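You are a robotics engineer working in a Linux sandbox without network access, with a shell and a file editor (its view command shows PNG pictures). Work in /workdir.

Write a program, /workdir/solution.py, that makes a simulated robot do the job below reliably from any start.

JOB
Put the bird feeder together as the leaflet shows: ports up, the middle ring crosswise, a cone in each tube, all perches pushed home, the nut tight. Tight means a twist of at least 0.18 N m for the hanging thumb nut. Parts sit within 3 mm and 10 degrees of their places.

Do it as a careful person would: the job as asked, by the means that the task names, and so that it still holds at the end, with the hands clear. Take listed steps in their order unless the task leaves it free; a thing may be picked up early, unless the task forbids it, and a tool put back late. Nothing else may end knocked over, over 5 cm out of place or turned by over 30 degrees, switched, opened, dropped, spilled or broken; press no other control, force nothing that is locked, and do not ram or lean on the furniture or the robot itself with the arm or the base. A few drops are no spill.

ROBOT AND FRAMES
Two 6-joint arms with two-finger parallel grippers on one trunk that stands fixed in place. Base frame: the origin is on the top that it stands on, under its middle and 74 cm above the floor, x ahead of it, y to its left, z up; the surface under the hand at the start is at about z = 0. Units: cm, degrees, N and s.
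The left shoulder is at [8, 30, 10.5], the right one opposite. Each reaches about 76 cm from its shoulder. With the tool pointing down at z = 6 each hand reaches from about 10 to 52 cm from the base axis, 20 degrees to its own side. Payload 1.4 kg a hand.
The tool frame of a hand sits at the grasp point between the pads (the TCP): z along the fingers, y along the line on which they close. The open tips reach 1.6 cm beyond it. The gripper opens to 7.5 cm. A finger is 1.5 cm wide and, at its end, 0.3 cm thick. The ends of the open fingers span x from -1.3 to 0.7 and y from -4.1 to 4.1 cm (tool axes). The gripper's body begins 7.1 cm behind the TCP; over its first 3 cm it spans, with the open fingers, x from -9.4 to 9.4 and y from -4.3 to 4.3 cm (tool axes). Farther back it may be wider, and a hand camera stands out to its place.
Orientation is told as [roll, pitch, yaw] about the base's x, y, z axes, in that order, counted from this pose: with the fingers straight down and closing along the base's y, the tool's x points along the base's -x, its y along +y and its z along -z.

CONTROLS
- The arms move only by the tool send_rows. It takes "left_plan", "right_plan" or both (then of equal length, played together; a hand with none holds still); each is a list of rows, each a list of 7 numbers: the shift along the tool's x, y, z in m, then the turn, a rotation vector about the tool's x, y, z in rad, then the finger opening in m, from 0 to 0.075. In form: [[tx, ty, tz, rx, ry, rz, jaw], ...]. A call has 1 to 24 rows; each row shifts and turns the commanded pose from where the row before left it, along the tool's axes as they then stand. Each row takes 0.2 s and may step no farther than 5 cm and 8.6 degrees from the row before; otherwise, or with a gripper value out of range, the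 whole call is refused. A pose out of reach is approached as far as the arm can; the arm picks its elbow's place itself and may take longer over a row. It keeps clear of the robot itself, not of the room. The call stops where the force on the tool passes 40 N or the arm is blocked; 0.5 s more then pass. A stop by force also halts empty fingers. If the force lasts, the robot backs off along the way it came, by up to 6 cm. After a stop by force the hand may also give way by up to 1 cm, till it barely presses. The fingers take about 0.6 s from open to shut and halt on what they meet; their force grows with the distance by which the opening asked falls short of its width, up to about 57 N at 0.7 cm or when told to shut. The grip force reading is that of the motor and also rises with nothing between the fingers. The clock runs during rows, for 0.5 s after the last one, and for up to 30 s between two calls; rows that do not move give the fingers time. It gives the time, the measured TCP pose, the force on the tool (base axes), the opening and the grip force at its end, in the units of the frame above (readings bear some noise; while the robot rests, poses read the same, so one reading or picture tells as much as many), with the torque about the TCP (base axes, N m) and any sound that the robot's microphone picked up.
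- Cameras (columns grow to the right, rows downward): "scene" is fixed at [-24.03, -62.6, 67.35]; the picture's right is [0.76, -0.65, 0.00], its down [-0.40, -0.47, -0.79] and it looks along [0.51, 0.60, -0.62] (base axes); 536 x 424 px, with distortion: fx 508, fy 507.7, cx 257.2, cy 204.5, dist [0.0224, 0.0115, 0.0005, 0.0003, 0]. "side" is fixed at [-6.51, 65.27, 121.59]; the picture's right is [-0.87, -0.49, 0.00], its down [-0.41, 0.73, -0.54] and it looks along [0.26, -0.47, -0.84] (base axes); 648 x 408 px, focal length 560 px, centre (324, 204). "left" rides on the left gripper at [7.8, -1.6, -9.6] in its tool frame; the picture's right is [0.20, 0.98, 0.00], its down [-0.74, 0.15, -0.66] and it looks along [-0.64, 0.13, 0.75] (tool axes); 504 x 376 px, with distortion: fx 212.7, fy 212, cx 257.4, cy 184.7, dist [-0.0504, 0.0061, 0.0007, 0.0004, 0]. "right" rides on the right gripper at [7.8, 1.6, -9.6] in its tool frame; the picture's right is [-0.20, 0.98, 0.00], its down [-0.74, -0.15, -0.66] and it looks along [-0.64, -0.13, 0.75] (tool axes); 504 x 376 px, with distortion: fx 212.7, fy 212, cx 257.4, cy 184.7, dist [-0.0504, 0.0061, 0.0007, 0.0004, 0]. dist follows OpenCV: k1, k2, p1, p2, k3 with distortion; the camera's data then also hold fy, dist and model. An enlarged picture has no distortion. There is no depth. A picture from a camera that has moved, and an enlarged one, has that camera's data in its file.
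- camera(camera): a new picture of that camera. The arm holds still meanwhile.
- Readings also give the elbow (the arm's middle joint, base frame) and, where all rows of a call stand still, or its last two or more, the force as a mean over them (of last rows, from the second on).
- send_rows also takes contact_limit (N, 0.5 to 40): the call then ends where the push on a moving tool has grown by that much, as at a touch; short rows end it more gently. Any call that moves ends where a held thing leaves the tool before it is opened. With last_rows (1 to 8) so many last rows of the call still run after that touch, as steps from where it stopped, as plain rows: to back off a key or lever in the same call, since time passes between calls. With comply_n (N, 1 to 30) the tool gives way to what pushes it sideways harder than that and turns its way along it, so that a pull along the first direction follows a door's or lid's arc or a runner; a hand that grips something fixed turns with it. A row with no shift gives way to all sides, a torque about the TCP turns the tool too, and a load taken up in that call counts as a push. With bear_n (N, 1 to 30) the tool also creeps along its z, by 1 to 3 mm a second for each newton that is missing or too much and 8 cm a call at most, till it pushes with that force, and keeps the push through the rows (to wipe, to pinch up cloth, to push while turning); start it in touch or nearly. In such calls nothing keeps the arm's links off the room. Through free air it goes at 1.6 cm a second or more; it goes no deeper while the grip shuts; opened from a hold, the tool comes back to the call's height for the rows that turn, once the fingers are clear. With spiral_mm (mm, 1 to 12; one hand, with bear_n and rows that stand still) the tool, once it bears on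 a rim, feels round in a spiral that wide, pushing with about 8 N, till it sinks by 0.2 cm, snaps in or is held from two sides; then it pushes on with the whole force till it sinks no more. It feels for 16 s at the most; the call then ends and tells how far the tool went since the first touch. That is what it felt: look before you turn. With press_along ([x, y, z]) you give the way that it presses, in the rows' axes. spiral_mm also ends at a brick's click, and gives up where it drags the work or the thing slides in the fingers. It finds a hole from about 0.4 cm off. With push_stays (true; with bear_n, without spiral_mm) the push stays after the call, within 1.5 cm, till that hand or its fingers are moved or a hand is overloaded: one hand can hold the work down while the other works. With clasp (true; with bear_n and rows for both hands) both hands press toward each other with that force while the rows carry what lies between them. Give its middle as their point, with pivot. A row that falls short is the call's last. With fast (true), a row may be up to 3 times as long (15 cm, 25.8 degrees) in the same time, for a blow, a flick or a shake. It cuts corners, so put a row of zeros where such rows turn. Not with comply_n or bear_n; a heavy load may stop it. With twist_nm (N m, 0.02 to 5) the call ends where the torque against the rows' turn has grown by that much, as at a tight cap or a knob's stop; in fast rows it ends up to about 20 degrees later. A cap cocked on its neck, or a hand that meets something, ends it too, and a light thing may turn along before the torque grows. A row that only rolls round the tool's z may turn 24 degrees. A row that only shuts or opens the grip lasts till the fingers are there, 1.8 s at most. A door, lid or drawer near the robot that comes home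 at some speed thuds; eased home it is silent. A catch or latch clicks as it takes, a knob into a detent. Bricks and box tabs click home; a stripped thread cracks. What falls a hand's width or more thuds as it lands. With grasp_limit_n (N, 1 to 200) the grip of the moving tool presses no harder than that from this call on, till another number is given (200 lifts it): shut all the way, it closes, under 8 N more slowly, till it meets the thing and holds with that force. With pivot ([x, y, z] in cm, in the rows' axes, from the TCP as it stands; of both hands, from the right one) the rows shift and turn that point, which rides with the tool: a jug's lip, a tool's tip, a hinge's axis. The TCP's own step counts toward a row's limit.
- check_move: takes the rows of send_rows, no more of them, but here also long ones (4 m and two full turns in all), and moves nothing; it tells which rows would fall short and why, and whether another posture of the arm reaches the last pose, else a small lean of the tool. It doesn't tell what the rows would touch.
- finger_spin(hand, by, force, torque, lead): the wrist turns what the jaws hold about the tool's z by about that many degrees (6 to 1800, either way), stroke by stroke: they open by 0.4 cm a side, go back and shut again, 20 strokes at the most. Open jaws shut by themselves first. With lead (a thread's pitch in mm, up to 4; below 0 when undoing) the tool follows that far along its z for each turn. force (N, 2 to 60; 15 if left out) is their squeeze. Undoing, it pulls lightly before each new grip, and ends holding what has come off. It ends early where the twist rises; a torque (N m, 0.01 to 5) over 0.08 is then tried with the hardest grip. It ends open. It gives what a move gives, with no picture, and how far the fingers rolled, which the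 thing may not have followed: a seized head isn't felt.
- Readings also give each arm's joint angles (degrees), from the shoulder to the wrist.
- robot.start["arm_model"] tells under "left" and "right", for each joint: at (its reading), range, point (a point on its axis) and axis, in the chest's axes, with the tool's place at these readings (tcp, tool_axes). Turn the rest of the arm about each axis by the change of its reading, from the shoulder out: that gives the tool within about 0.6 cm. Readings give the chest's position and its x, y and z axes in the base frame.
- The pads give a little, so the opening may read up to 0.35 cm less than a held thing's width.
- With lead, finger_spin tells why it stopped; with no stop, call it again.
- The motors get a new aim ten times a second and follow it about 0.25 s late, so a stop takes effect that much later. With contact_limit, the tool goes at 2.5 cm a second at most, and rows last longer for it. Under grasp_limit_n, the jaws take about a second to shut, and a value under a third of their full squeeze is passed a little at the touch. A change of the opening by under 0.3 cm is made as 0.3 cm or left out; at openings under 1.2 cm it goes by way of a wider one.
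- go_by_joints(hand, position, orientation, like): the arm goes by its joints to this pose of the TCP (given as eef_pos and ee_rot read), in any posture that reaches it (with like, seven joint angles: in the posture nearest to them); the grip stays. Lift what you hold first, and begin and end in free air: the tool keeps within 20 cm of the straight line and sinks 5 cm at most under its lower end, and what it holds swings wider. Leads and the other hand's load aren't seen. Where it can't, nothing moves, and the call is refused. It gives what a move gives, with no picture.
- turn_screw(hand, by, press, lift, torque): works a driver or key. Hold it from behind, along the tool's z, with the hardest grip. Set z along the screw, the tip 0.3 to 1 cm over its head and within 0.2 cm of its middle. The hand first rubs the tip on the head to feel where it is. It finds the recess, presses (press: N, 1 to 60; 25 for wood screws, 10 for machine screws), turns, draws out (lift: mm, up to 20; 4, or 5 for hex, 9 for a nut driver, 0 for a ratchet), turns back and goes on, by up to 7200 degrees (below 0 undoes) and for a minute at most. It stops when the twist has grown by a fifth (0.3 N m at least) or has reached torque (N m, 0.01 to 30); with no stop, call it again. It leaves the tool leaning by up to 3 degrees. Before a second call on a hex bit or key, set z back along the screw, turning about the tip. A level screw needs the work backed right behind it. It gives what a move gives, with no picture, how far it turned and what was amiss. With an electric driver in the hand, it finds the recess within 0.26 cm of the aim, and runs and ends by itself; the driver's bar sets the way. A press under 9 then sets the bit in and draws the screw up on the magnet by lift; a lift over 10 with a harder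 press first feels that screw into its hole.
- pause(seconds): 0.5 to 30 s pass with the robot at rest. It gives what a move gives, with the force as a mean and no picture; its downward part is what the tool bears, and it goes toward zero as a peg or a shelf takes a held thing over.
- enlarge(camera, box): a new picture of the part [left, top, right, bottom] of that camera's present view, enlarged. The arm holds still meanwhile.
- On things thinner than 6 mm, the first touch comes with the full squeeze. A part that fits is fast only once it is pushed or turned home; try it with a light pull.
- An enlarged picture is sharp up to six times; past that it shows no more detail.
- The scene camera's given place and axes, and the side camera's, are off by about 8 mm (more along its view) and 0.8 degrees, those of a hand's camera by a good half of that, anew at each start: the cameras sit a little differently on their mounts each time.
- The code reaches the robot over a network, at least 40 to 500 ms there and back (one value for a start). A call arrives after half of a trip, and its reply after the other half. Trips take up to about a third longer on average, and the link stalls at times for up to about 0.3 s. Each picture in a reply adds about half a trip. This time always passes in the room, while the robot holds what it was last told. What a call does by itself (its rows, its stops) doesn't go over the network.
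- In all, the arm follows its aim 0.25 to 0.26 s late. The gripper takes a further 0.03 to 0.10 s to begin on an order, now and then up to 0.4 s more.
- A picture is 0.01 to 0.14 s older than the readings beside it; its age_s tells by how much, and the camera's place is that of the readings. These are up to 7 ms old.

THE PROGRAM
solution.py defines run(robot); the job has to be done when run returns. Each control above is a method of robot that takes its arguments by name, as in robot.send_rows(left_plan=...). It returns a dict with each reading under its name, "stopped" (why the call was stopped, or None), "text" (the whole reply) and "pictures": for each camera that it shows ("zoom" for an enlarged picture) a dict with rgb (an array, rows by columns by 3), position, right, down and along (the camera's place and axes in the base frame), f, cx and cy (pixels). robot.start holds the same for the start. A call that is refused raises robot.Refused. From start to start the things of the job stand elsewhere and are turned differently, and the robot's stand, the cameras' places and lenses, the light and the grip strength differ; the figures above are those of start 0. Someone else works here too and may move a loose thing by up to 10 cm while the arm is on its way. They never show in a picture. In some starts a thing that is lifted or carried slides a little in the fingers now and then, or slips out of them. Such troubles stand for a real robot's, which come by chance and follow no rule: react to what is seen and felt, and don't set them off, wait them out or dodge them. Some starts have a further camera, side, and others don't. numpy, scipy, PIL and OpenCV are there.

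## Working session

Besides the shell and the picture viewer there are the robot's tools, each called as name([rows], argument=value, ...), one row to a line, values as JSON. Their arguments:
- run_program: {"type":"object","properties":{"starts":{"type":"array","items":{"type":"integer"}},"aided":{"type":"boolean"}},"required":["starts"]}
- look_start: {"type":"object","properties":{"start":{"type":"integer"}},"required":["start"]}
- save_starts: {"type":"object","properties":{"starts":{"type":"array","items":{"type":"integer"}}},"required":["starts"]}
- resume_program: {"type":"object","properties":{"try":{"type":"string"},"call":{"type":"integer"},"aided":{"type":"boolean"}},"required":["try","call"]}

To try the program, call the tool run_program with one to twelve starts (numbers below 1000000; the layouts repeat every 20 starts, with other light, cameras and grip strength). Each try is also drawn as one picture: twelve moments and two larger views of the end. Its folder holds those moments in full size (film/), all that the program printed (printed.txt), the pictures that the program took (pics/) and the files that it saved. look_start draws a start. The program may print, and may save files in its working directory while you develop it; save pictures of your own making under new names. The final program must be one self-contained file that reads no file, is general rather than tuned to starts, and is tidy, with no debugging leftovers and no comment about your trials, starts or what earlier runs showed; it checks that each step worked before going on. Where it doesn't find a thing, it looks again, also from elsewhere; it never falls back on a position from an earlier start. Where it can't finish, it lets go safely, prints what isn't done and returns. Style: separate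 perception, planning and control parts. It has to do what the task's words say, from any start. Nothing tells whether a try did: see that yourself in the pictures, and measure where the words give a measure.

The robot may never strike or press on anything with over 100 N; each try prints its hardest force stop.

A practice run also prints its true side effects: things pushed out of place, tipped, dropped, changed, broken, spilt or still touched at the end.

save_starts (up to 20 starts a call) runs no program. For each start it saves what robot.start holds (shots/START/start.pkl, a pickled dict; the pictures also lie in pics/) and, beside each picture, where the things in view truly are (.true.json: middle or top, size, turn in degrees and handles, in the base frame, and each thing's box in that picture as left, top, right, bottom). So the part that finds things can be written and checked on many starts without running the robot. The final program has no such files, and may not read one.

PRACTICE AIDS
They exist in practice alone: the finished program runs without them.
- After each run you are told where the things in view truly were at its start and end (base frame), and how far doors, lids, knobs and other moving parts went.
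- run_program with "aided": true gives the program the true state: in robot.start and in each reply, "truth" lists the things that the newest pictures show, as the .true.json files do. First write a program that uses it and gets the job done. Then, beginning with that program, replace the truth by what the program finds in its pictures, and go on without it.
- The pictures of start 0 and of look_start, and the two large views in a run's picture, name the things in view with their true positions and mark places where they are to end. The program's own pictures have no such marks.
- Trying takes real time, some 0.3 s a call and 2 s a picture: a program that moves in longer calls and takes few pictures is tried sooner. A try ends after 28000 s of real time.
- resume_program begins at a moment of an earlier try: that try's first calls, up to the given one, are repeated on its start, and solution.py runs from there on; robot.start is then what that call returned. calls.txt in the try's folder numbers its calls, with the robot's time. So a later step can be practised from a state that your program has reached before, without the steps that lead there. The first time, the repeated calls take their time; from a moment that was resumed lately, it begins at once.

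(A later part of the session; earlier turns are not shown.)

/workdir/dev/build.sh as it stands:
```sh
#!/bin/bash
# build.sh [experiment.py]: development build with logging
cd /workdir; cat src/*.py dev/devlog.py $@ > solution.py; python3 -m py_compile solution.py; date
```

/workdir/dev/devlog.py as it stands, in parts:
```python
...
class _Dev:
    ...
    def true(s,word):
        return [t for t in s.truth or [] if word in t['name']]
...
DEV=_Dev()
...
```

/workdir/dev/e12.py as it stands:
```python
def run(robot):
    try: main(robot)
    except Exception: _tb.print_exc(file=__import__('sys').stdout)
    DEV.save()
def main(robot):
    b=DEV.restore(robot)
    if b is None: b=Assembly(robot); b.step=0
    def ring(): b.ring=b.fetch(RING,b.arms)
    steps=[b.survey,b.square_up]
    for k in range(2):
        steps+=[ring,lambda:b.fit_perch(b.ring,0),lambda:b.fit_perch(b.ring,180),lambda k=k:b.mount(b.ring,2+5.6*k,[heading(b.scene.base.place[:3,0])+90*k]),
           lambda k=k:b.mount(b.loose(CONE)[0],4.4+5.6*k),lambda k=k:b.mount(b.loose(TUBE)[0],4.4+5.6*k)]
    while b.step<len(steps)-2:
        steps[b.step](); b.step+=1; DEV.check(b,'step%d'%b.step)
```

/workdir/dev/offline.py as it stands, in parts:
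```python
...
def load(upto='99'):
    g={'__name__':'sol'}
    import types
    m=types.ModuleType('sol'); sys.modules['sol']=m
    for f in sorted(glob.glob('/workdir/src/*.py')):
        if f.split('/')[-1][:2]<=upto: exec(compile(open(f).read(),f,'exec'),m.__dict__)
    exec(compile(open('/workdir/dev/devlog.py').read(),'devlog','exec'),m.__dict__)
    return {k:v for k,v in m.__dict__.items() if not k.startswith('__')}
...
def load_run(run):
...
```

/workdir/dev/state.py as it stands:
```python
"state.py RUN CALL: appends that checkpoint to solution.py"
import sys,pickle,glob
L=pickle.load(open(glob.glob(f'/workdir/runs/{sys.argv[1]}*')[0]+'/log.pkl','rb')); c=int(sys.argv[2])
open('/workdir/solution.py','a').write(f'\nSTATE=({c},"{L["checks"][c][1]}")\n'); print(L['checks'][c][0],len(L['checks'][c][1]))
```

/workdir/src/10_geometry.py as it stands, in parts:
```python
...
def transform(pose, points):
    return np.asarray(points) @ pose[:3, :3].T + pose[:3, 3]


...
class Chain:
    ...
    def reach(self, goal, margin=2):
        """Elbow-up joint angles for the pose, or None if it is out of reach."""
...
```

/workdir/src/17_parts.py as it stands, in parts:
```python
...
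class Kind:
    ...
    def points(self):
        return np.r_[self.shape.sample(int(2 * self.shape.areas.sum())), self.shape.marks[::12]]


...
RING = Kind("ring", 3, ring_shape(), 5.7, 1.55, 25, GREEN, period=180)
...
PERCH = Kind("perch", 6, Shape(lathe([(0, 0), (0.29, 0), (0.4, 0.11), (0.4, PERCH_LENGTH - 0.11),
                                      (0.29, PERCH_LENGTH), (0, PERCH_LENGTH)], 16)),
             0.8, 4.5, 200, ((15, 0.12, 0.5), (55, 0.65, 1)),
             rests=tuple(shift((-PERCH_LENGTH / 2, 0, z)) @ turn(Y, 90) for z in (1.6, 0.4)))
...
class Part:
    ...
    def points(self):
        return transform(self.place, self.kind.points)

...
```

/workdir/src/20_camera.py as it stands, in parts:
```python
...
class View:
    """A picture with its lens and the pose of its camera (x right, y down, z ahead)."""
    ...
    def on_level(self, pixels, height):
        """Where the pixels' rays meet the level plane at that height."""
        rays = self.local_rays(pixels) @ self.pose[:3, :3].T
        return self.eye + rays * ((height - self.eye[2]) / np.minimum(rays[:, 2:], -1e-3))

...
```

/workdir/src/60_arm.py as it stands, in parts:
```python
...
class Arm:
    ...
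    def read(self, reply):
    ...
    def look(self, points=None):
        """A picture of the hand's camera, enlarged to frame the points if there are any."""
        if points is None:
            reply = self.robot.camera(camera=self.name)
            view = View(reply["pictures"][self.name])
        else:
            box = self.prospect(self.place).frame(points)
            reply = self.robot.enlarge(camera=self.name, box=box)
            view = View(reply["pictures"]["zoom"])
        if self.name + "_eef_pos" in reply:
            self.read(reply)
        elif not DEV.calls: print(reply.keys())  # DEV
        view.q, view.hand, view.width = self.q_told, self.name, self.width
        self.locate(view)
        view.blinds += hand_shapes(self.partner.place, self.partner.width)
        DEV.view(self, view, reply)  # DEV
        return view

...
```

run_program(starts=[0], aided=true)

```text
start 0: the program ran to its end; ended at 103 s after 66 calls; force stops 0; side effects: none; picture: runs/016_start0/film.png
truly, at the start (base frame, cm): bird feeder base middle [31.0, -3.0, 12.4], turned -90.0 degrees; port ring middle [44.1, 35.0, 1.9], turned -90.0 degrees; yellow seed cone middle [44.1, 17.4, 1.7], turned -90.0 degrees; clear seed tube middle [44.1, 24.8, 2.3], turned -90.0 degrees; wooden perch middle [30.4, -27.3, 2.0], turned -90.0 degrees; wooden perch middle [30.4, -39.7, 2.0], turned -90.0 degrees; port ring middle [34.1, 35.0, 1.9], turned -90.0 degrees; yellow seed cone middle [34.1, 17.4, 1.7], turned -90.0 degrees; clear seed tube middle [34.1, 24.8, 2.3], turned -90.0 degrees; wooden perch middle [25.4, -27.3, 2.0], turned -90.0 degrees; wooden perch middle [25.4, -39.7, 2.0], turned -90.0 degrees; port ring middle [24.1, 35.0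, 1.9], turned -90.0 degrees; yellow seed cone middle [24.1, 17.4, 1.7], turned -90.0 degrees; clear seed tube middle [24.1, 24.8, 2.3], turned -90.0 degrees; wooden perch middle [20.4, -27.3, 2.0], turned -90.0 degrees; wooden perch middle [20.4, -39.7, 2.0], turned -90.0 degrees
truly, at the end (base frame, cm): bird feeder base middle [31.0, -3.0, 12.4], turned -90.0 degrees; port ring middle [44.1, 35.0, 1.9], turned -90.0 degrees; yellow seed cone middle [44.1, 17.4, 1.7], turned -90.0 degrees; clear seed tube middle [44.1, 24.8, 2.3], turned -90.0 degrees; wooden perch middle [30.4, -27.3, 2.0], turned -90.0 degrees; wooden perch middle [30.4, -39.7, 2.0], turned -90.0 degrees; port ring middle [34.1, 35.0, 1.9], turned -90.0 degrees; yellow seed cone middle [34.1, 17.4, 1.7], turned -90.0 degrees; clear seed tube middle [34.1, 24.8, 2.3], turned -90.0 degrees; wooden perch middle [25.4, -27.3, 2.0], turned -90.0 degrees; wooden perch middle [25.4, -39.7, 2.0], turned -90.0 degrees; port ring middle [24.1, 35.0, 1.9], turned -90.0 degrees; yellow seed cone middle [24.1, 17.4, 1.7], turned -90.0 degrees; clear seed tube middle [24.1, 24.8, 2.3], turned -90.0 degrees; wooden perch middle [20.4, -27.3, 2.0], turned -90.0 degrees; wooden perch middle [20.4, -39.7, 2.0], turned -90.0 degrees
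dict_keys(['stopped', 'text', 'taken', 'truth', 'pictures'])
dish 0.8560551
cal 175 0.051 [0.06 0.02 0.02 0.02 0.05 0.03] 
   [-0.75  0.21 -0.26  1.86  0.08  4.8 ] [-1.14  0.08  0.95] [-0.26 -0.41 -0.04] [ 0.76  0.69 -0.28] 
   [ 0.17  0.1  -0.31 -4.11 -3.25  2.83] [-0.44 -0.03 -0.35] [ 0.19 -0.36  0.03] [-0.76 -0.69  0.28]
dish 0.9163073
   roof 0.81(42.6 -27.5 0.06) 0.09(44.6 -76.5 0.07)
   ring 0.56(43.8 35.8 0.58) 0.54(23.8 35.6 0.60) 0.51(33.8 35.8 0.65)
   cone 0.75(34.1 18.2 0.41) 0.73(24.1 18.1 0.33) 0.73(44.0 18.3 0.42) 0.37(39.7 -40.8 0.34)
   perch 0.86(31.3 -42.6 1.68) 0.84(21.2 -30.3 1.76) 0.84(21.3 -42.7 1.80) 0.84(31.2 -30.1 1.80) 0.83(26.3 -42.6 1.71) 0.82(26.2 -30.2 1.75) 0.64(55.7 -4.4 1.46) 0.38(5.5 36.7 1.62)
   nut 0.74(39.4 -40.9 0.04)
   washer 0.72(24.2 -43.1 0.16) 0.46(28.1 61.2 0.05) 0.38(13.1 -57.6 -0.03)
   tube 0.45(23.9 25.5 0.50) 0.42(33.9 25.6 0.59) 0.41(43.9 25.6 0.53) 0.23(20.5 17.3 0.49) 0.17(22.9 -25.6 0.32)
level [-0.12  0.36] 0.02444903740817382 [ 0.06 -0.1   0.03  0.    0.07 -0.06 -0.15 -0.02  0.01 -0.04  0.07  0.03 -0.   -0.01 -0.04  0.06 -0.04  0.08  0.04]
leaflet 1076 953 [56.32 -4.47  0.  ] [0.5  0.02 0.87] -17.838422974761354 17.093745807535566
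== call 66 step1 t=103 real 125
Traceback (most recent call last):
  File "solution.py", line 1768, in run
    try: main(robot)
         ~~~~^^^^^^^
  File "solution.py", line 1780, in main
    steps[b.step](); b.step+=1; DEV.check(b,'step%d'%b.step)
    ~~~~~~~~~~~~~^^
  File "solution.py", line 1573, in square_up
    q = lookout(Space(arm, self.scene), marks, (24, 32),
  File "solution.py", line 1135, in lookout
    options += [(merit, arm.chain.reach(tool))] * (merit > 0)
               ~~~~~~~~~~~~~~~~~~~~~~~~~~~~~~~~~^~~~~~~~~~~~~
TypeError: can't multiply sequence by non-int of type 'numpy.bool'
real 125 cpu 47 calls 66 pics 32
```

```bash
cd /workdir/dev; cat > t22.py <<'E'
from offline import *
import json
S=pickle.load(open('/workdir/shots/0/start.pkl','rb'))
for cam in('scene','side','right'):
    v=View(S['pictures'][cam]); T=json.load(open(glob.glob(f'/workdir/shots/0/pics/*{cam}.true.json')[0]))
    T=T['things'] if isinstance(T,dict) else T
    for t in T:
        if 'perch' in t['name']: b=np.array(t['box']); print(cam,t['centre'],v.on_level([(b[:2]+b[2:])/2],2.))
L=load_run('013')
for m in L['moves']:
    if 74<m['call']<81: print(m['call'],m['d']['right_eef_pos'],m['pose'][:3,3],m['pose'][:3,2])
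print([ (t['name'],t['centre']) for t in L['views'][-10].truth if 'perch' in t['name']])
E
python3 t22.py
```

```text
scene [30.4, -27.3, 2.0] [[ 31.09 -26.79   2.  ]]
scene [30.4, -39.7, 2.0] [[ 30.88 -39.23   2.  ]]
scene [25.4, -27.3, 2.0] [[ 25.99 -26.77   2.  ]]
scene [25.4, -39.7, 2.0] [[ 25.73 -39.23   2.  ]]
scene [20.4, -27.3, 2.0] [[ 21.06 -27.64   2.  ]]
scene [20.4, -39.7, 2.0] [[ 20.85 -39.18   2.  ]]
side [30.4, -27.3, 2.0] [[ 30.37 -27.35   2.  ]]
side [30.4, -39.7, 2.0] [[ 30.22 -39.84   2.  ]]
side [25.4, -27.3, 2.0] [[ 25.34 -27.34   2.  ]]
side [25.4, -39.7, 2.0] [[ 25.13 -39.64   2.  ]]
side [20.4, -27.3, 2.0] [[ 20.4  -27.32   2.  ]]
side [20.4, -39.7, 2.0] [[ 20.2  -39.62   2.  ]]Traceback (most recent call last):
  File "/workdir/dev/t22.py", line 8, in <module>
    if 'perch' in t['name']: b=np.array(t['box']); print(cam,t['centre'],v.on_level([(b[:2]+b[2:])/2],2.))
                                        ~^^^^^^^
KeyError: 'box'
```

```bash
cd /workdir/dev; cat > t22.py <<'E'
from offline import *
L=load_run('013')
for m in L['moves']:
    if 74<m['call']<81: print(m['call'],m['d']['right_eef_pos'],m['pose'][:3,3],m['pose'][:3,2], [t['centre'] for t in m['d']['truth'] if 'perch' in t['name']][:2])
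for r in L['fits'][:1]: print(r['poses'][0])
for h,a in L['arms'].items(): print(a.chain.points[0],a.motors.points[0],a.chain.axes[:2].round(3).tolist(),a.motors.axes[:2].round(3).tolist())
for r in L['fits'][-2:]: print([transform(p,k.middle) for p,k in zip(r['poses'],(PERCH,RING))])
E
python3 t22.py
```

```text
75 [31.17, -27.01, 7.8] [ 31.04 -26.25   7.51] [ 0.01 -0.17 -0.99] [[30.4, -27.3, 2.0], [30.4, -39.7, 2.0]]
77 [31.07, -27.15, 7.77] [ 30.95 -26.39   7.47] [ 0.   -0.17 -0.98] [[30.4, -27.3, 2.0], [30.4, -39.7, 2.0]]
78 [31.03, -26.97, 3.26] [ 30.91 -26.21   2.98] [ 0.01 -0.17 -0.98] [[30.4, -27.3, 2.0], [30.4, -39.7, 2.0]]
79 [31.12, -27.04, 3.26] [ 31.   -26.28   2.98] [ 0.01 -0.18 -0.98] [[30.4, -27.3, 2.0], [30.2, -39.7, 2.0]]
80 [31.12, -27.06, 7.78] [ 30.99 -26.3    7.49] [ 0.   -0.17 -0.98] [[30.4, -27.3, 6.5], [30.2, -39.7, 2.0]]
[[ 1.    0.08  0.01 31.13]
 [-0.08  1.    0.01 -2.34]
 [-0.01 -0.01  1.   -0.34]
 [ 0.    0.    0.    1.  ]]
[ 6.75 30.66  6.25] [ 6.   29.99  6.4 ] [[0.011, 0.003, -1.0], [0.0, 1.0, 0.003]] [[0.0, 0.0, -1.0], [0.0, 1.0, 0.0]]
[  5.11 -30.72   6.79] [  6.   -30.01   6.4 ] [[-0.011, -0.003, 1.0], [0.0, 1.0, 0.003]] [[0.0, 0.0, 1.0], [0.0, 1.0, 0.0]]
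[array([47.75,  7.47, 12.55]), array([42.16, 12.57, 10.95])]
[array([47.87,  7.38, 12.41]), array([42.18, 12.67, 10.93])]
```

```bash
cd /workdir; python3 - <<'E'
s=open('src/55_plan.py').read()
s=s.replace('''            options += [(merit, arm.chain.reach(tool))] * (merit > 0)
''','''            if merit:
                options.append((merit, arm.chain.reach(tool)))
''')
open('src/55_plan.py','w').write(s)
s=open('src/60_arm.py').read()
s=s.replace('''        if self.name + "_eef_pos" in reply:
            self.read(reply)
        elif not DEV.calls: print(reply.keys())  # DEV
''','')
open('src/60_arm.py','w').write(s)
E
cat > dev/res.sh <<'E'
#!/bin/bash
# res.sh RUN CALL [exp]
cd /workdir; dev/build.sh ${3:-dev/main.py}; python3 dev/state.py $1 $2
E
chmod +x dev/res.sh; cp dev/e12.py dev/main.py; dev/res.sh 016 66
```

```text
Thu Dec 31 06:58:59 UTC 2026
step1 44680
```

resume_program(try="016_start0", call=66, aided=true)

```text
start 0: the program ran to its end; ended at 496 s after 286 calls; force stops 0; side effects: bf perch0 is still touched; bf ring1 is still touched; picture: runs/017_start0/film.png
truly, at the start (base frame, cm): bird feeder base middle [31.0, -3.0, 12.4], turned -90.0 degrees; port ring middle [44.1, 35.0, 1.9], turned -90.0 degrees; yellow seed cone middle [44.1, 17.4, 1.7], turned -90.0 degrees; clear seed tube middle [44.1, 24.8, 2.3], turned -90.0 degrees; wooden perch middle [30.4, -27.3, 2.0], turned -90.0 degrees; wooden perch middle [30.4, -39.7, 2.0], turned -90.0 degrees; port ring middle [34.1, 35.0, 1.9], turned -90.0 degrees; yellow seed cone middle [34.1, 17.4, 1.7], turned -90.0 degrees; clear seed tube middle [34.1, 24.8, 2.3], turned -90.0 degrees; wooden perch middle [25.4, -27.3, 2.0], turned -90.0 degrees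; wooden perch middle [25.4, -39.7, 2.0], turned -90.0 degrees; port ring middle [24.1, 35.0, 1.9], turned -90.0 degrees; yellow seed cone middle [24.1, 17.4, 1.7], turned -90.0 degrees; clear seed tube middle [24.1, 24.8, 2.3], turned -90.0 degrees; wooden perch middle [20.4, -27.3, 2.0], turned -90.0 degrees; wooden perch middle [20.4, -39.7, 2.0], turned -90.0 degrees
truly, at the end (base frame, cm): bird feeder base middle [29.4, -3.2, 12.4], turned -86.0 degrees; port ring middle [44.1, 35.0, 1.9], turned -90.0 degrees; yellow seed cone middle [44.1, 17.4, 1.7], turned -90.0 degrees; clear seed tube middle [44.1, 24.8, 2.3], turned -90.0 degrees; wooden perch middle [13.8, -12.2, 19.4], turned -9.0 degrees; wooden perch middle [35.4, -2.9, 2.9], turned 4.0 degrees; port ring middle [19.6, -12.9, 23.8], turned -8.0 degrees; yellow seed cone middle [34.1, 17.4, 1.7], turned -90.0 degrees; clear seed tube middle [34.1, 24.8, 2.3], turned -90.0 degrees; wooden perch middle [25.3, -27.3, 2.0], turned -91.0 degrees; wooden perch middle [23.3, -3.7, 2.9], turned -176.0 degrees; port ring middle [29.4, -3.3, 3.5], turned -176.0 degrees; yellow seed cone middle [24.1, 17.4, 1.7], turned -90.0 degrees; clear seed tube middle [29.5, -3.3, 6.5], turned 142.0 degrees; wooden perch middle [20.3, -27.2, 2.0], turned -91.0 degrees; wooden perch middle [20.2, -39.6, 2.0], turned -91.0 degrees
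7, 9.4])]
== call 259 step8 t=389 real 474
   lying ring [-0.    0.04  0.01 -0.01 -0.01 -0.  ] 0.6
   held ring [ 0.   -0.   -0.15 -0.02 -0.1  -0.6 ] 0.64 5.66
== call 268 step9 t=402 real 486
   lying perch [-0.22 -0.12 -0.   -0.04  0.    0.11] 0.95
   held perch [-0.03  0.03  0.14  0.71 -1.25 -0.25] 0.88 0.68
   meeting 28001 2 (np.float64(0.36180610914706174), np.float64(4.966333622003766))
      relate [0.   0.36 0.48] 1.28 [0.81 0.64]
   rel [ 0.43 -0.41  0.55] [5.84 0.11]
      relate [-0.24  0.6   0.24] 1.32 [0.77 0.59]
   rel [-0.28 -0.07 -0.08] [-4.31 -0.57]
      relate [0.   0.48 0.36] 1.25 [0.83 0.62]
   rel [-0.14  0.01  0.94] [-2.36 -0.62]
      relate [-0.24  0.36  0.24] 1.17 [0.78 0.55]
   rel [-0.13 -0.02 -0.02] [-0.68 -1.86]
      relate [-0.12  0.36  0.36] 1.33 [0.82 0.62]
   rel [0.09 0.09 0.97] [ 1.91 -0.61]
      relate [-0.24  0.36  0.24] 1.28 [0.76 0.6 ]
   rel [-0.14 -0.13 -0.07] [-2.79 -0.77]
      relate [-0.12  0.48  0.36] 1.27 [0.79 0.6 ]
   rel [-0.08 -0.06  0.8 ] [-2.42 -0.58]
      relate [-0.24  0.36  0.24] 1.34 [0.74 0.58]
   rel [-0.01  0.03  0.03] [-0.8  -0.75]
      relate [0.   0.36 0.36] 1.24 [0.8  0.58]
   rel [-0.05  0.18  0.71] [0.84 0.23]
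      relate [-0.24  0.36  0.24] 1.2 [0.73 0.59]
   rel [ 0.23 -0.16  0.1 ] [-1.62 -1.51]
      relate [-0.12  0.36  0.36] 1.38 [0.83 0.61]
   rel [ 0.08 -0.06  0.81] [2.03 0.24]
      relate [-0.24  0.48  0.36] 1.31 [0.78 0.6 ]
   rel [-0.12 -0.14 -0.04] [-2.74 -0.46]
      relate [-0.12  0.36  0.36] 1.31 [0.84 0.59]
   rel [-0.23 -0.08  0.81] [-2.24 -0.15]
      relate [-0.12  0.36  0.36] 1.24 [0.73 0.58]
   rel [ 0.07 -0.01  0.06] [-1.03 -0.67]
      relate [-0.12  0.36  0.36] 1.45 [0.81 0.61]
   rel [ 0.14 -0.02  0.83] [2.5  0.46]
      relate [-0.36  0.48  0.24] 1.31 [0.78 0.59]
   rel [-0.14 -0.15 -0.04] [-3.59 -1.45]
Traceback (most recent call last):
  File "solution.py", line 1766, in run
    try: main(robot)
         ~~~~^^^^^^^
  File "solution.py", line 1778, in main
    steps[b.step](); b.step+=1; DEV.check(b,'step%d'%b.step)
    ~~~~~~~~~~~~~^^
  File "solution.py", line 1775, in <lambda>
    steps+=[ring,lambda:b.fit_perch(b.ring,0),lambda:b.fit_perch(b.ring,180),lambda k=k:b.mount(b.ring,2+5.6*k,[heading(b.scene.base.place[:3,0])+90*k]),
                        ~~~~~~~~~~~^^^^^^^^^^
  File "solution.py", line 1640, in fit_perch
    raise Trouble("a perch didn't find its socket")
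<run_path>.Trouble: a perch didn't find its socket
real 650 cpu 62 calls 352 pics 105
```

```bash
cd /workdir; ls; wc -l src/*.py dev/*.py; cat dev/build.sh dev/res.sh dev/devlog.py; cat dev/main.py
```

```text
__pycache__
dev
pics
runs
shots
solution.py
src
start0
    12 src/00_head.py
   161 src/10_geometry.py
    72 src/15_shapes.py
   177 src/17_parts.py
   214 src/20_camera.py
   125 src/30_fit.py
   142 src/40_find.py
   122 src/50_space.py
   175 src/55_plan.py
   192 src/60_arm.py
   190 src/70_work.py
   138 src/80_job.py
     1 dev/cal0.py
    44 dev/devlog.py
    23 dev/e1.py
    30 dev/e10.py
    43 dev/e11.py
    14 dev/e12.py
    15 dev/e2.py
    25 dev/e3.py
    14 dev/e4.py
    24 dev/e5.py
    44 dev/e6.py
    32 dev/e7.py
    28 dev/e8.py
    16 dev/e9.py
    54 dev/fitk.py
     8 dev/fits.py
    40 dev/kin.py
    36 dev/lib0.py
     6 dev/m_base.py
    17 dev/m_finger.py
    10 dev/m_rest.py
    12 dev/m_ring.py
    14 dev/main.py
    33 dev/measure.py
    10 dev/montage.py
    50 dev/offline.py
    23 dev/old.py
     9 dev/pics.py
    21 dev/reach.py
    69 dev/sfm.py
    17 dev/show_truth.py
     4 dev/state.py
     6 dev/t1.py
     8 dev/t10.py
    10 dev/t11.py
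     5 dev/t12.py
    22 dev/t13.py
    20 dev/t14.py
    17 dev/t15.py
    13 dev/t16.py
     7 dev/t17.py
     6 dev/t18.py
     4 dev/t19.py
    23 dev/t2.py
     8 dev/t20.py
    14 dev/t21.py
     7 dev/t22.py
    48 dev/t3.py
    15 dev/t4.py
     6 dev/t5.py
     9 dev/t6.py
    15 dev/t7.py
    13 dev/t8.py
     6 dev/t9.py
  2788 total
#!/bin/bash
# build.sh [experiment.py]: development build with logging
cd /workdir; cat src/*.py dev/devlog.py $@ > solution.py; python3 -m py_compile solution.py; date
#!/bin/bash
# res.sh RUN CALL [exp]
cd /workdir; dev/build.sh ${3:-dev/main.py}; python3 dev/state.py $1 $2

import pickle as _pk, time as _time, io as _io, base64 as _b64, zlib as _zl, traceback as _tb
class _Dev:
    def __init__(s): s.views=[]; s.moves=[]; s.tag=''; s.truth=None; s.calls=0; s.t0=_time.time(); s.reply=None; s.fits=[]; s.notes=[]; s.checks={}; s.arms=[]
    def view(s,arm,view,reply):
        s.calls+=1; view.h=arm.name if arm else 'fixed'; view.tag=s.tag; view.call=s.calls; view.truth=s.truth=reply.get('truth')
        view.hands=[(a.place,a.width) for a in ((arm,arm.partner) if arm else ())]
        view.index=len(s.views); s.views.append({k:(cv2.imencode('.png',v)[1] if k=='rgb' else v) for k,v in view.__dict__.items() if k not in('blinds','edges','grain','hsv','free') and not k.startswith('_')})
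    def move(s,arm,plan,options,reply):
        s.calls+=1; s.truth=reply.get('truth'); s.reply=reply
        s.moves.append(dict(call=s.calls,h=arm.name,tag=s.tag,opt=options,aim=arm.aim,told=arm.told,q=arm.q,q_goal=arm.q_goal,pose=arm.place,goal=arm.goal,d={k:v for k,v in reply.items() if k!='pictures'}))
        extra=[l for l in reply['text'].split('\n') if not l.startswith(('left_','right_','chest','time_s','left joints allow','right joints allow','stops so far'))]
        if extra: print('   [%d]'%s.calls,arm.name,' | '.join(extra)[:200])
    def fit(s,guesses,views,marks):
        rec=dict(tag=s.tag,call=s.calls,poses=[g.pose for g in guesses],support=[g.support for g in guesses],views=[])
        for j,v in enumerate(views):
            px=[];su=[]
            for i,g in enumerate(guesses):
                m=marks[i*len(views)+j]
                if len(m)>2:
                    _,p,n,ga=project_marks(g.shape,g.pose,m,v); px.append(p); su.append(nearest_edges(v,p,n,np.hypot(.02*norm(ga,axis=1),.9))[1])
            rec['views'].append((getattr(v,'index',None),v.pose,np.concatenate(px).astype(np.float32) if px else np.zeros((0,2)),np.concatenate(su).astype(np.float16) if px else np.zeros(0)))
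        s.fits.append(rec)
    def true(s,word):
        return [t for t in s.truth or [] if word in t['name']]
    def check(s,job,label):
        G=globals(); names={id(v):k for k,v in G.items() if isinstance(v,(Kind,Shape)) or (isinstance(v,type) and v.__module__==Kind.__module__)}
        class P(_pk.Pickler):
            def persistent_id(p,o): return 'robot' if o is job.robot else names.get(id(o))
        for a in job.arms: a.lens.rgb=a.lens.rgb*0
        f=_io.BytesIO(); P(f).dump(job); s.checks[s.calls]=(label,_b64.b64encode(_zl.compress(f.getvalue())).decode()); s.tag=label
        print('== call',s.calls,label,'t=%.0f'%(s.reply['time_s'] if s.reply else 0),'real',round(_time.time()-s.t0))
    def restore(s,robot):
        G=globals()
        if 'STATE' not in G: return None
        class U(_pk.Unpickler):
            def persistent_load(u,k): return robot if k=='robot' else G[k]
        job=U(_io.BytesIO(_zl.decompress(_b64.b64decode(STATE[1])))).load(); s.arms=job.arms; s.calls=STATE[0]
        return job
    def save(s,job=None):
        arms=[dict(name=a.name,offsets=a.offsets,camera=a.camera,mount=a.mount,chain=a.chain.__dict__,motors=a.motors.__dict__) for a in s.arms]
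        _pk.dump(dict(views=s.views,moves=s.moves,arms=arms,fits=s.fits,notes=s.notes,checks=s.checks),open('log.pkl','wb')); print('real',round(_time.time()-s.t0),'cpu',round(_time.process_time()),'calls',s.calls,'pics',len(s.views))
DEV=_Dev()
np.set_printoptions(precision=2,suppress=True,linewidth=200)
def run(robot):
    try: main(robot)
    except Exception: _tb.print_exc(file=__import__('sys').stdout)
    DEV.save()
def main(robot):
    b=DEV.restore(robot)
    if b is None: b=Assembly(robot); b.step=0
    def ring(): b.ring=b.fetch(RING,b.arms)
    steps=[b.survey,b.square_up]
    for k in range(2):
        steps+=[ring,lambda:b.fit_perch(b.ring,0),lambda:b.fit_perch(b.ring,180),lambda k=k:b.mount(b.ring,2+5.6*k,[heading(b.scene.base.place[:3,0])+90*k]),
           lambda k=k:b.mount(b.loose(CONE)[0],4.4+5.6*k),lambda k=k:b.mount(b.loose(TUBE)[0],4.4+5.6*k)]
    while b.step<len(steps)-2:
        steps[b.step](); b.step+=1; DEV.check(b,'step%d'%b.step)
```

```bash
cd /workdir; cat runs/017_start0/printed.txt | cut -c1-220 | head -300; ls runs/017_start0 runs/017_start0/film
```

```text
   lookout left 754 26 0.5944571806022474
   lookout left 916 26 0.5877466024627793
   lookout right 1127 26 0.5974648902698573
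   lookout right 1183 26 0.549438483679685
   yaw [(-62, 0.54), (0, 0.71), (0, 0.71), (0, 0.71), (0, 0.71), (29, 0.54)]
== call 80 step2 t=128 real 98
   lying ring [ 0.06 -0.04  0.02 -0.06  0.01 -0.27] 0.55
   held ring [-0.1  -0.   -0.21 -0.1   0.09  1.45] 0.59 5.66
== call 89 step3 t=140 real 110
   lying perch [-0.06 -0.06 -0.01  0.01  0.   -0.18] 0.93
   held perch [0.04 0.04 0.08 0.14 0.92 0.17] 0.8 0.68
   meeting 29001 1 (np.float64(0.04861350709109746), np.float64(5.042664165860367))
      relate [-0.24  0.48  0.  ] 1.28 [0.81 0.66]
   rel [ 0.28 -0.3   1.1 ] [0.27 0.1 ]
      relate [-0.36  0.48  0.  ] 1.13 [0.74 0.65]
   rel [ 0.02  0.03 -0.2 ] [-0.64 -0.16]
      relate [0.   0.48 0.12] 0.95 [0.65 0.66]
   rel [-0.07 -0.   -1.42] [ 0.51 -0.13]
== call 124 step4 t=206 real 220
   lying perch [-0.07 -0.07 -0.01  0.   -0.   -0.17] 0.95
   held perch [0.04 0.05 0.04 0.11 0.97 0.02] 0.8 0.68
   meeting 2669 28 (np.float64(0.5944109617567899), np.float64(1.6664640294938546))
      relate [0.   0.24 0.12] 0.97 [0.79 0.62]
   rel [0.19 0.16 0.54] [-0.57 -0.43]
      relate [-0.12  0.24  0.12] 0.82 [0.71 0.63]
   rel [ 0.03  0.03 -0.24] [-0.06  0.68]
      relate [0.   0.48 0.  ] 0.76 [0.78 0.64]
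   rel [-0.02  0.   -1.45] [1.38 0.14]
== call 155 step5 t=250 real 290
   ways 20 0.9859586118019341 right 0.3834447207736673
   staging 588 25 1.0841924904038647
   held ring [ 0.01  0.01 -0.   -0.14  0.1  -0.22] 0.63 5.62
   lying ring [-0.4   0.41  0.    0.09  0.06 -0.16] 0.44
   held ring [ 0.27  0.05 -0.81 -0.51 -0.52 -0.46] 0.65 5.62
   lookout left 7999 8 0.5165190017924602
== call 170 watching t=283 real 332
   held ring [-0.    0.   -0.01  0.41 -0.22  0.19] 0.67 5.62
      relate [-0.12  0.36  0.12] 0.81 [0.46 0.62]
   rel [-0.    0.33 25.28] [0.12 0.91]
      relate [-0.12  0.36  0.12] 0.88 [0.5  0.63]
   rel [-0.11 -0.01 25.03] [0.24 0.53]
      relate [-0.12  0.36  0.12] 0.88 [0.63 0.63]
   rel [ 0.43 -0.07 24.04] [0.36 0.49]
      relate [-0.12  0.   -0.12] 0.93 [0.65 0.6 ]
   rel [ 0.   -0.05  3.61] [-1.41 -0.47]
      relate [ 0.    0.12 -0.12] 1.0 [0.63 0.67]
   rel [-0.   -0.02  2.55] [-1.31 -0.38]
   TRUE [('bird feeder base', [31.3, -2.9, 12.4], -90.0, 0, [0.0, 24.7]), ('port ring', [31.3, -3.0, 3.5], 180.0, 0, [2.0, 5.0])]
== call 192 step6 t=305 real 373
   ways 36 1.0 left -96.0
   lying cone [-0.19 -0.2   0.01 -0.04  0.13  1.7 ] 0.81
   [196] left left hand out of reach, approached as far as the arm can: row 3 (row 3: the arm would meet the other arm; short by 1.3 cm and 0.0 degrees)
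   held cone [-0.6  -0.1  -0.37 -0.63 -3.04  2.64] 0.32 0.0
   lookout right 7999 15 0.5347615789146517
== call 200 watching t=322 real 390
   held cone [-0.28 -0.03 -0.39  0.15  1.22 -0.11] 0.44 0.0
      relate [-0.48 -0.36 -0.12] 0.79 [0.26 0.54]
   rel [-0.5  -0.01 25.58] [-0.03  0.29]
      relate [-0.6   0.24  0.12] 0.78 [0.28 0.49]
   rel [-0.04  0.36 24.87] [-0.04 -1.43]
      relate [-0.48 -0.12  0.  ] 0.7 [0.19 0.66]
   rel [ 0.06 -0.62 24.15] [0.1  1.58]
      relate [ 0.   -0.12 -0.12] 0.35 [0.2  0.19]
   rel [0.58 0.03 5.6 ] [-0.26 -0.67]
      relate [ 0.    0.   -0.12] 0.46 [0.26 0.2 ]
   rel [0.56 0.2  4.67] [0.04 0.8 ]
   TRUE [('bird feeder base', [29.4, -3.2, 12.4], -86.0, 0, [0.0, 24.7]), ('port ring', [29.4, -3.3, 3.5], -177.0, 0, [2.0, 5.0])]
== call 224 step7 t=346 real 421
   ways 35 1.0 left -96.0
   lying tube [-0.01 -0.11  0.02 -0.04  0.13 -2.1 ] 0.69
   held tube [-0.01  0.04 -0.13  0.8  -0.14  0.33] 0.73 4.94
   lookout right 7999 9 0.4176905124326477
== call 235 watching t=365 real 441
   held tube [-0.02  0.    0.01  0.15 -0.31  0.17] 0.69 4.94
      relate [ 0.72 -0.24 -0.36] 0.31 [0.52 0.23]
   rel [ 0.72 -0.3  25.27] [0.07 0.22]
      relate [-0.24  0.    0.  ] 0.27 [0.43 0.18]
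   rel [-0.99  0.4  25.13] [-0.11  0.  ]
      relate [ 0.84  0.   -0.48] 0.3 [0.64 0.28]
   rel [ 1.18 -0.54 23.64] [ 0.16 -0.03]
      relate [0.12 0.   0.12] 0.64 [0.61 0.11]
   rel [-0.77  0.2   6.43] [-0.04  0.07]
      relate [ 0.   -0.12  0.12] 0.56 [0.65 0.08]
   rel [-1.05  0.16  5.23] [-0.05 -1.01]
   TRUE [('bird feeder base', [29.4, -3.2, 12.4], -86.0, 0, [0.0, 24.7]), ('port ring', [29.4, -3.3, 3.5], -176.0, 0, [2.0, 5.0]), ('clear seed tube', [29.5, -3.3, 6.5], 142.0, 18, [3.7, 9.4])]
== call 259 step8 t=389 real 474
   lying ring [-0.    0.04  0.01 -0.01 -0.01 -0.  ] 0.6
   held ring [ 0.   -0.   -0.15 -0.02 -0.1  -0.6 ] 0.64 5.66
== call 268 step9 t=402 real 486
   lying perch [-0.22 -0.12 -0.   -0.04  0.    0.11] 0.95
   held perch [-0.03  0.03  0.14  0.71 -1.25 -0.25] 0.88 0.68
   meeting 28001 2 (np.float64(0.36180610914706174), np.float64(4.966333622003766))
      relate [0.   0.36 0.48] 1.28 [0.81 0.64]
   rel [ 0.43 -0.41  0.55] [5.84 0.11]
      relate [-0.24  0.6   0.24] 1.32 [0.77 0.59]
   rel [-0.28 -0.07 -0.08] [-4.31 -0.57]
      relate [0.   0.48 0.36] 1.25 [0.83 0.62]
   rel [-0.14  0.01  0.94] [-2.36 -0.62]
      relate [-0.24  0.36  0.24] 1.17 [0.78 0.55]
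   rel [-0.13 -0.02 -0.02] [-0.68 -1.86]
      relate [-0.12  0.36  0.36] 1.33 [0.82 0.62]
   rel [0.09 0.09 0.97] [ 1.91 -0.61]
      relate [-0.24  0.36  0.24] 1.28 [0.76 0.6 ]
   rel [-0.14 -0.13 -0.07] [-2.79 -0.77]
      relate [-0.12  0.48  0.36] 1.27 [0.79 0.6 ]
   rel [-0.08 -0.06  0.8 ] [-2.42 -0.58]
      relate [-0.24  0.36  0.24] 1.34 [0.74 0.58]
   rel [-0.01  0.03  0.03] [-0.8  -0.75]
      relate [0.   0.36 0.36] 1.24 [0.8  0.58]
   rel [-0.05  0.18  0.71] [0.84 0.23]
      relate [-0.24  0.36  0.24] 1.2 [0.73 0.59]
   rel [ 0.23 -0.16  0.1 ] [-1.62 -1.51]
      relate [-0.12  0.36  0.36] 1.38 [0.83 0.61]
   rel [ 0.08 -0.06  0.81] [2.03 0.24]
      relate [-0.24  0.48  0.36] 1.31 [0.78 0.6 ]
   rel [-0.12 -0.14 -0.04] [-2.74 -0.46]
      relate [-0.12  0.36  0.36] 1.31 [0.84 0.59]
   rel [-0.23 -0.08  0.81] [-2.24 -0.15]
      relate [-0.12  0.36  0.36] 1.24 [0.73 0.58]
   rel [ 0.07 -0.01  0.06] [-1.03 -0.67]
      relate [-0.12  0.36  0.36] 1.45 [0.81 0.61]
   rel [ 0.14 -0.02  0.83] [2.5  0.46]
      relate [-0.36  0.48  0.24] 1.31 [0.78 0.59]
   rel [-0.14 -0.15 -0.04] [-3.59 -1.45]
Traceback (most recent call last):
  File "solution.py", line 1766, in run
    try: main(robot)
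         ~~~~^^^^^^^
  File "solution.py", line 1778, in main
    steps[b.step](); b.step+=1; DEV.check(b,'step%d'%b.step)
    ~~~~~~~~~~~~~^^
  File "solution.py", line 1775, in <lambda>
    steps+=[ring,lambda:b.fit_perch(b.ring,0),lambda:b.fit_perch(b.ring,180),lambda k=k:b.mount(b.ring,2+5.6*k,[heading(b.scene.base.place[:3,0])+90*k]),
                        ~~~~~~~~~~~^^^^^^^^^^
  File "solution.py", line 1640, in fit_perch
    raise Trouble("a perch didn't find its socket")
<run_path>.Trouble: a perch didn't find its socket
real 650 cpu 62 calls 352 pics 105
runs/017_start0:
calls.txt
film
film.png
log.pkl
pics
printed.txt
solution.py

runs/017_start0/film:
00_0s.png
01_23s.png
02_49s.png
03_68s.png
04_95s.png
05_121s.png
06_169s.png
07_219s.png
08_271s.png
09_322s.png
10_402s.png
11_496s.png
```

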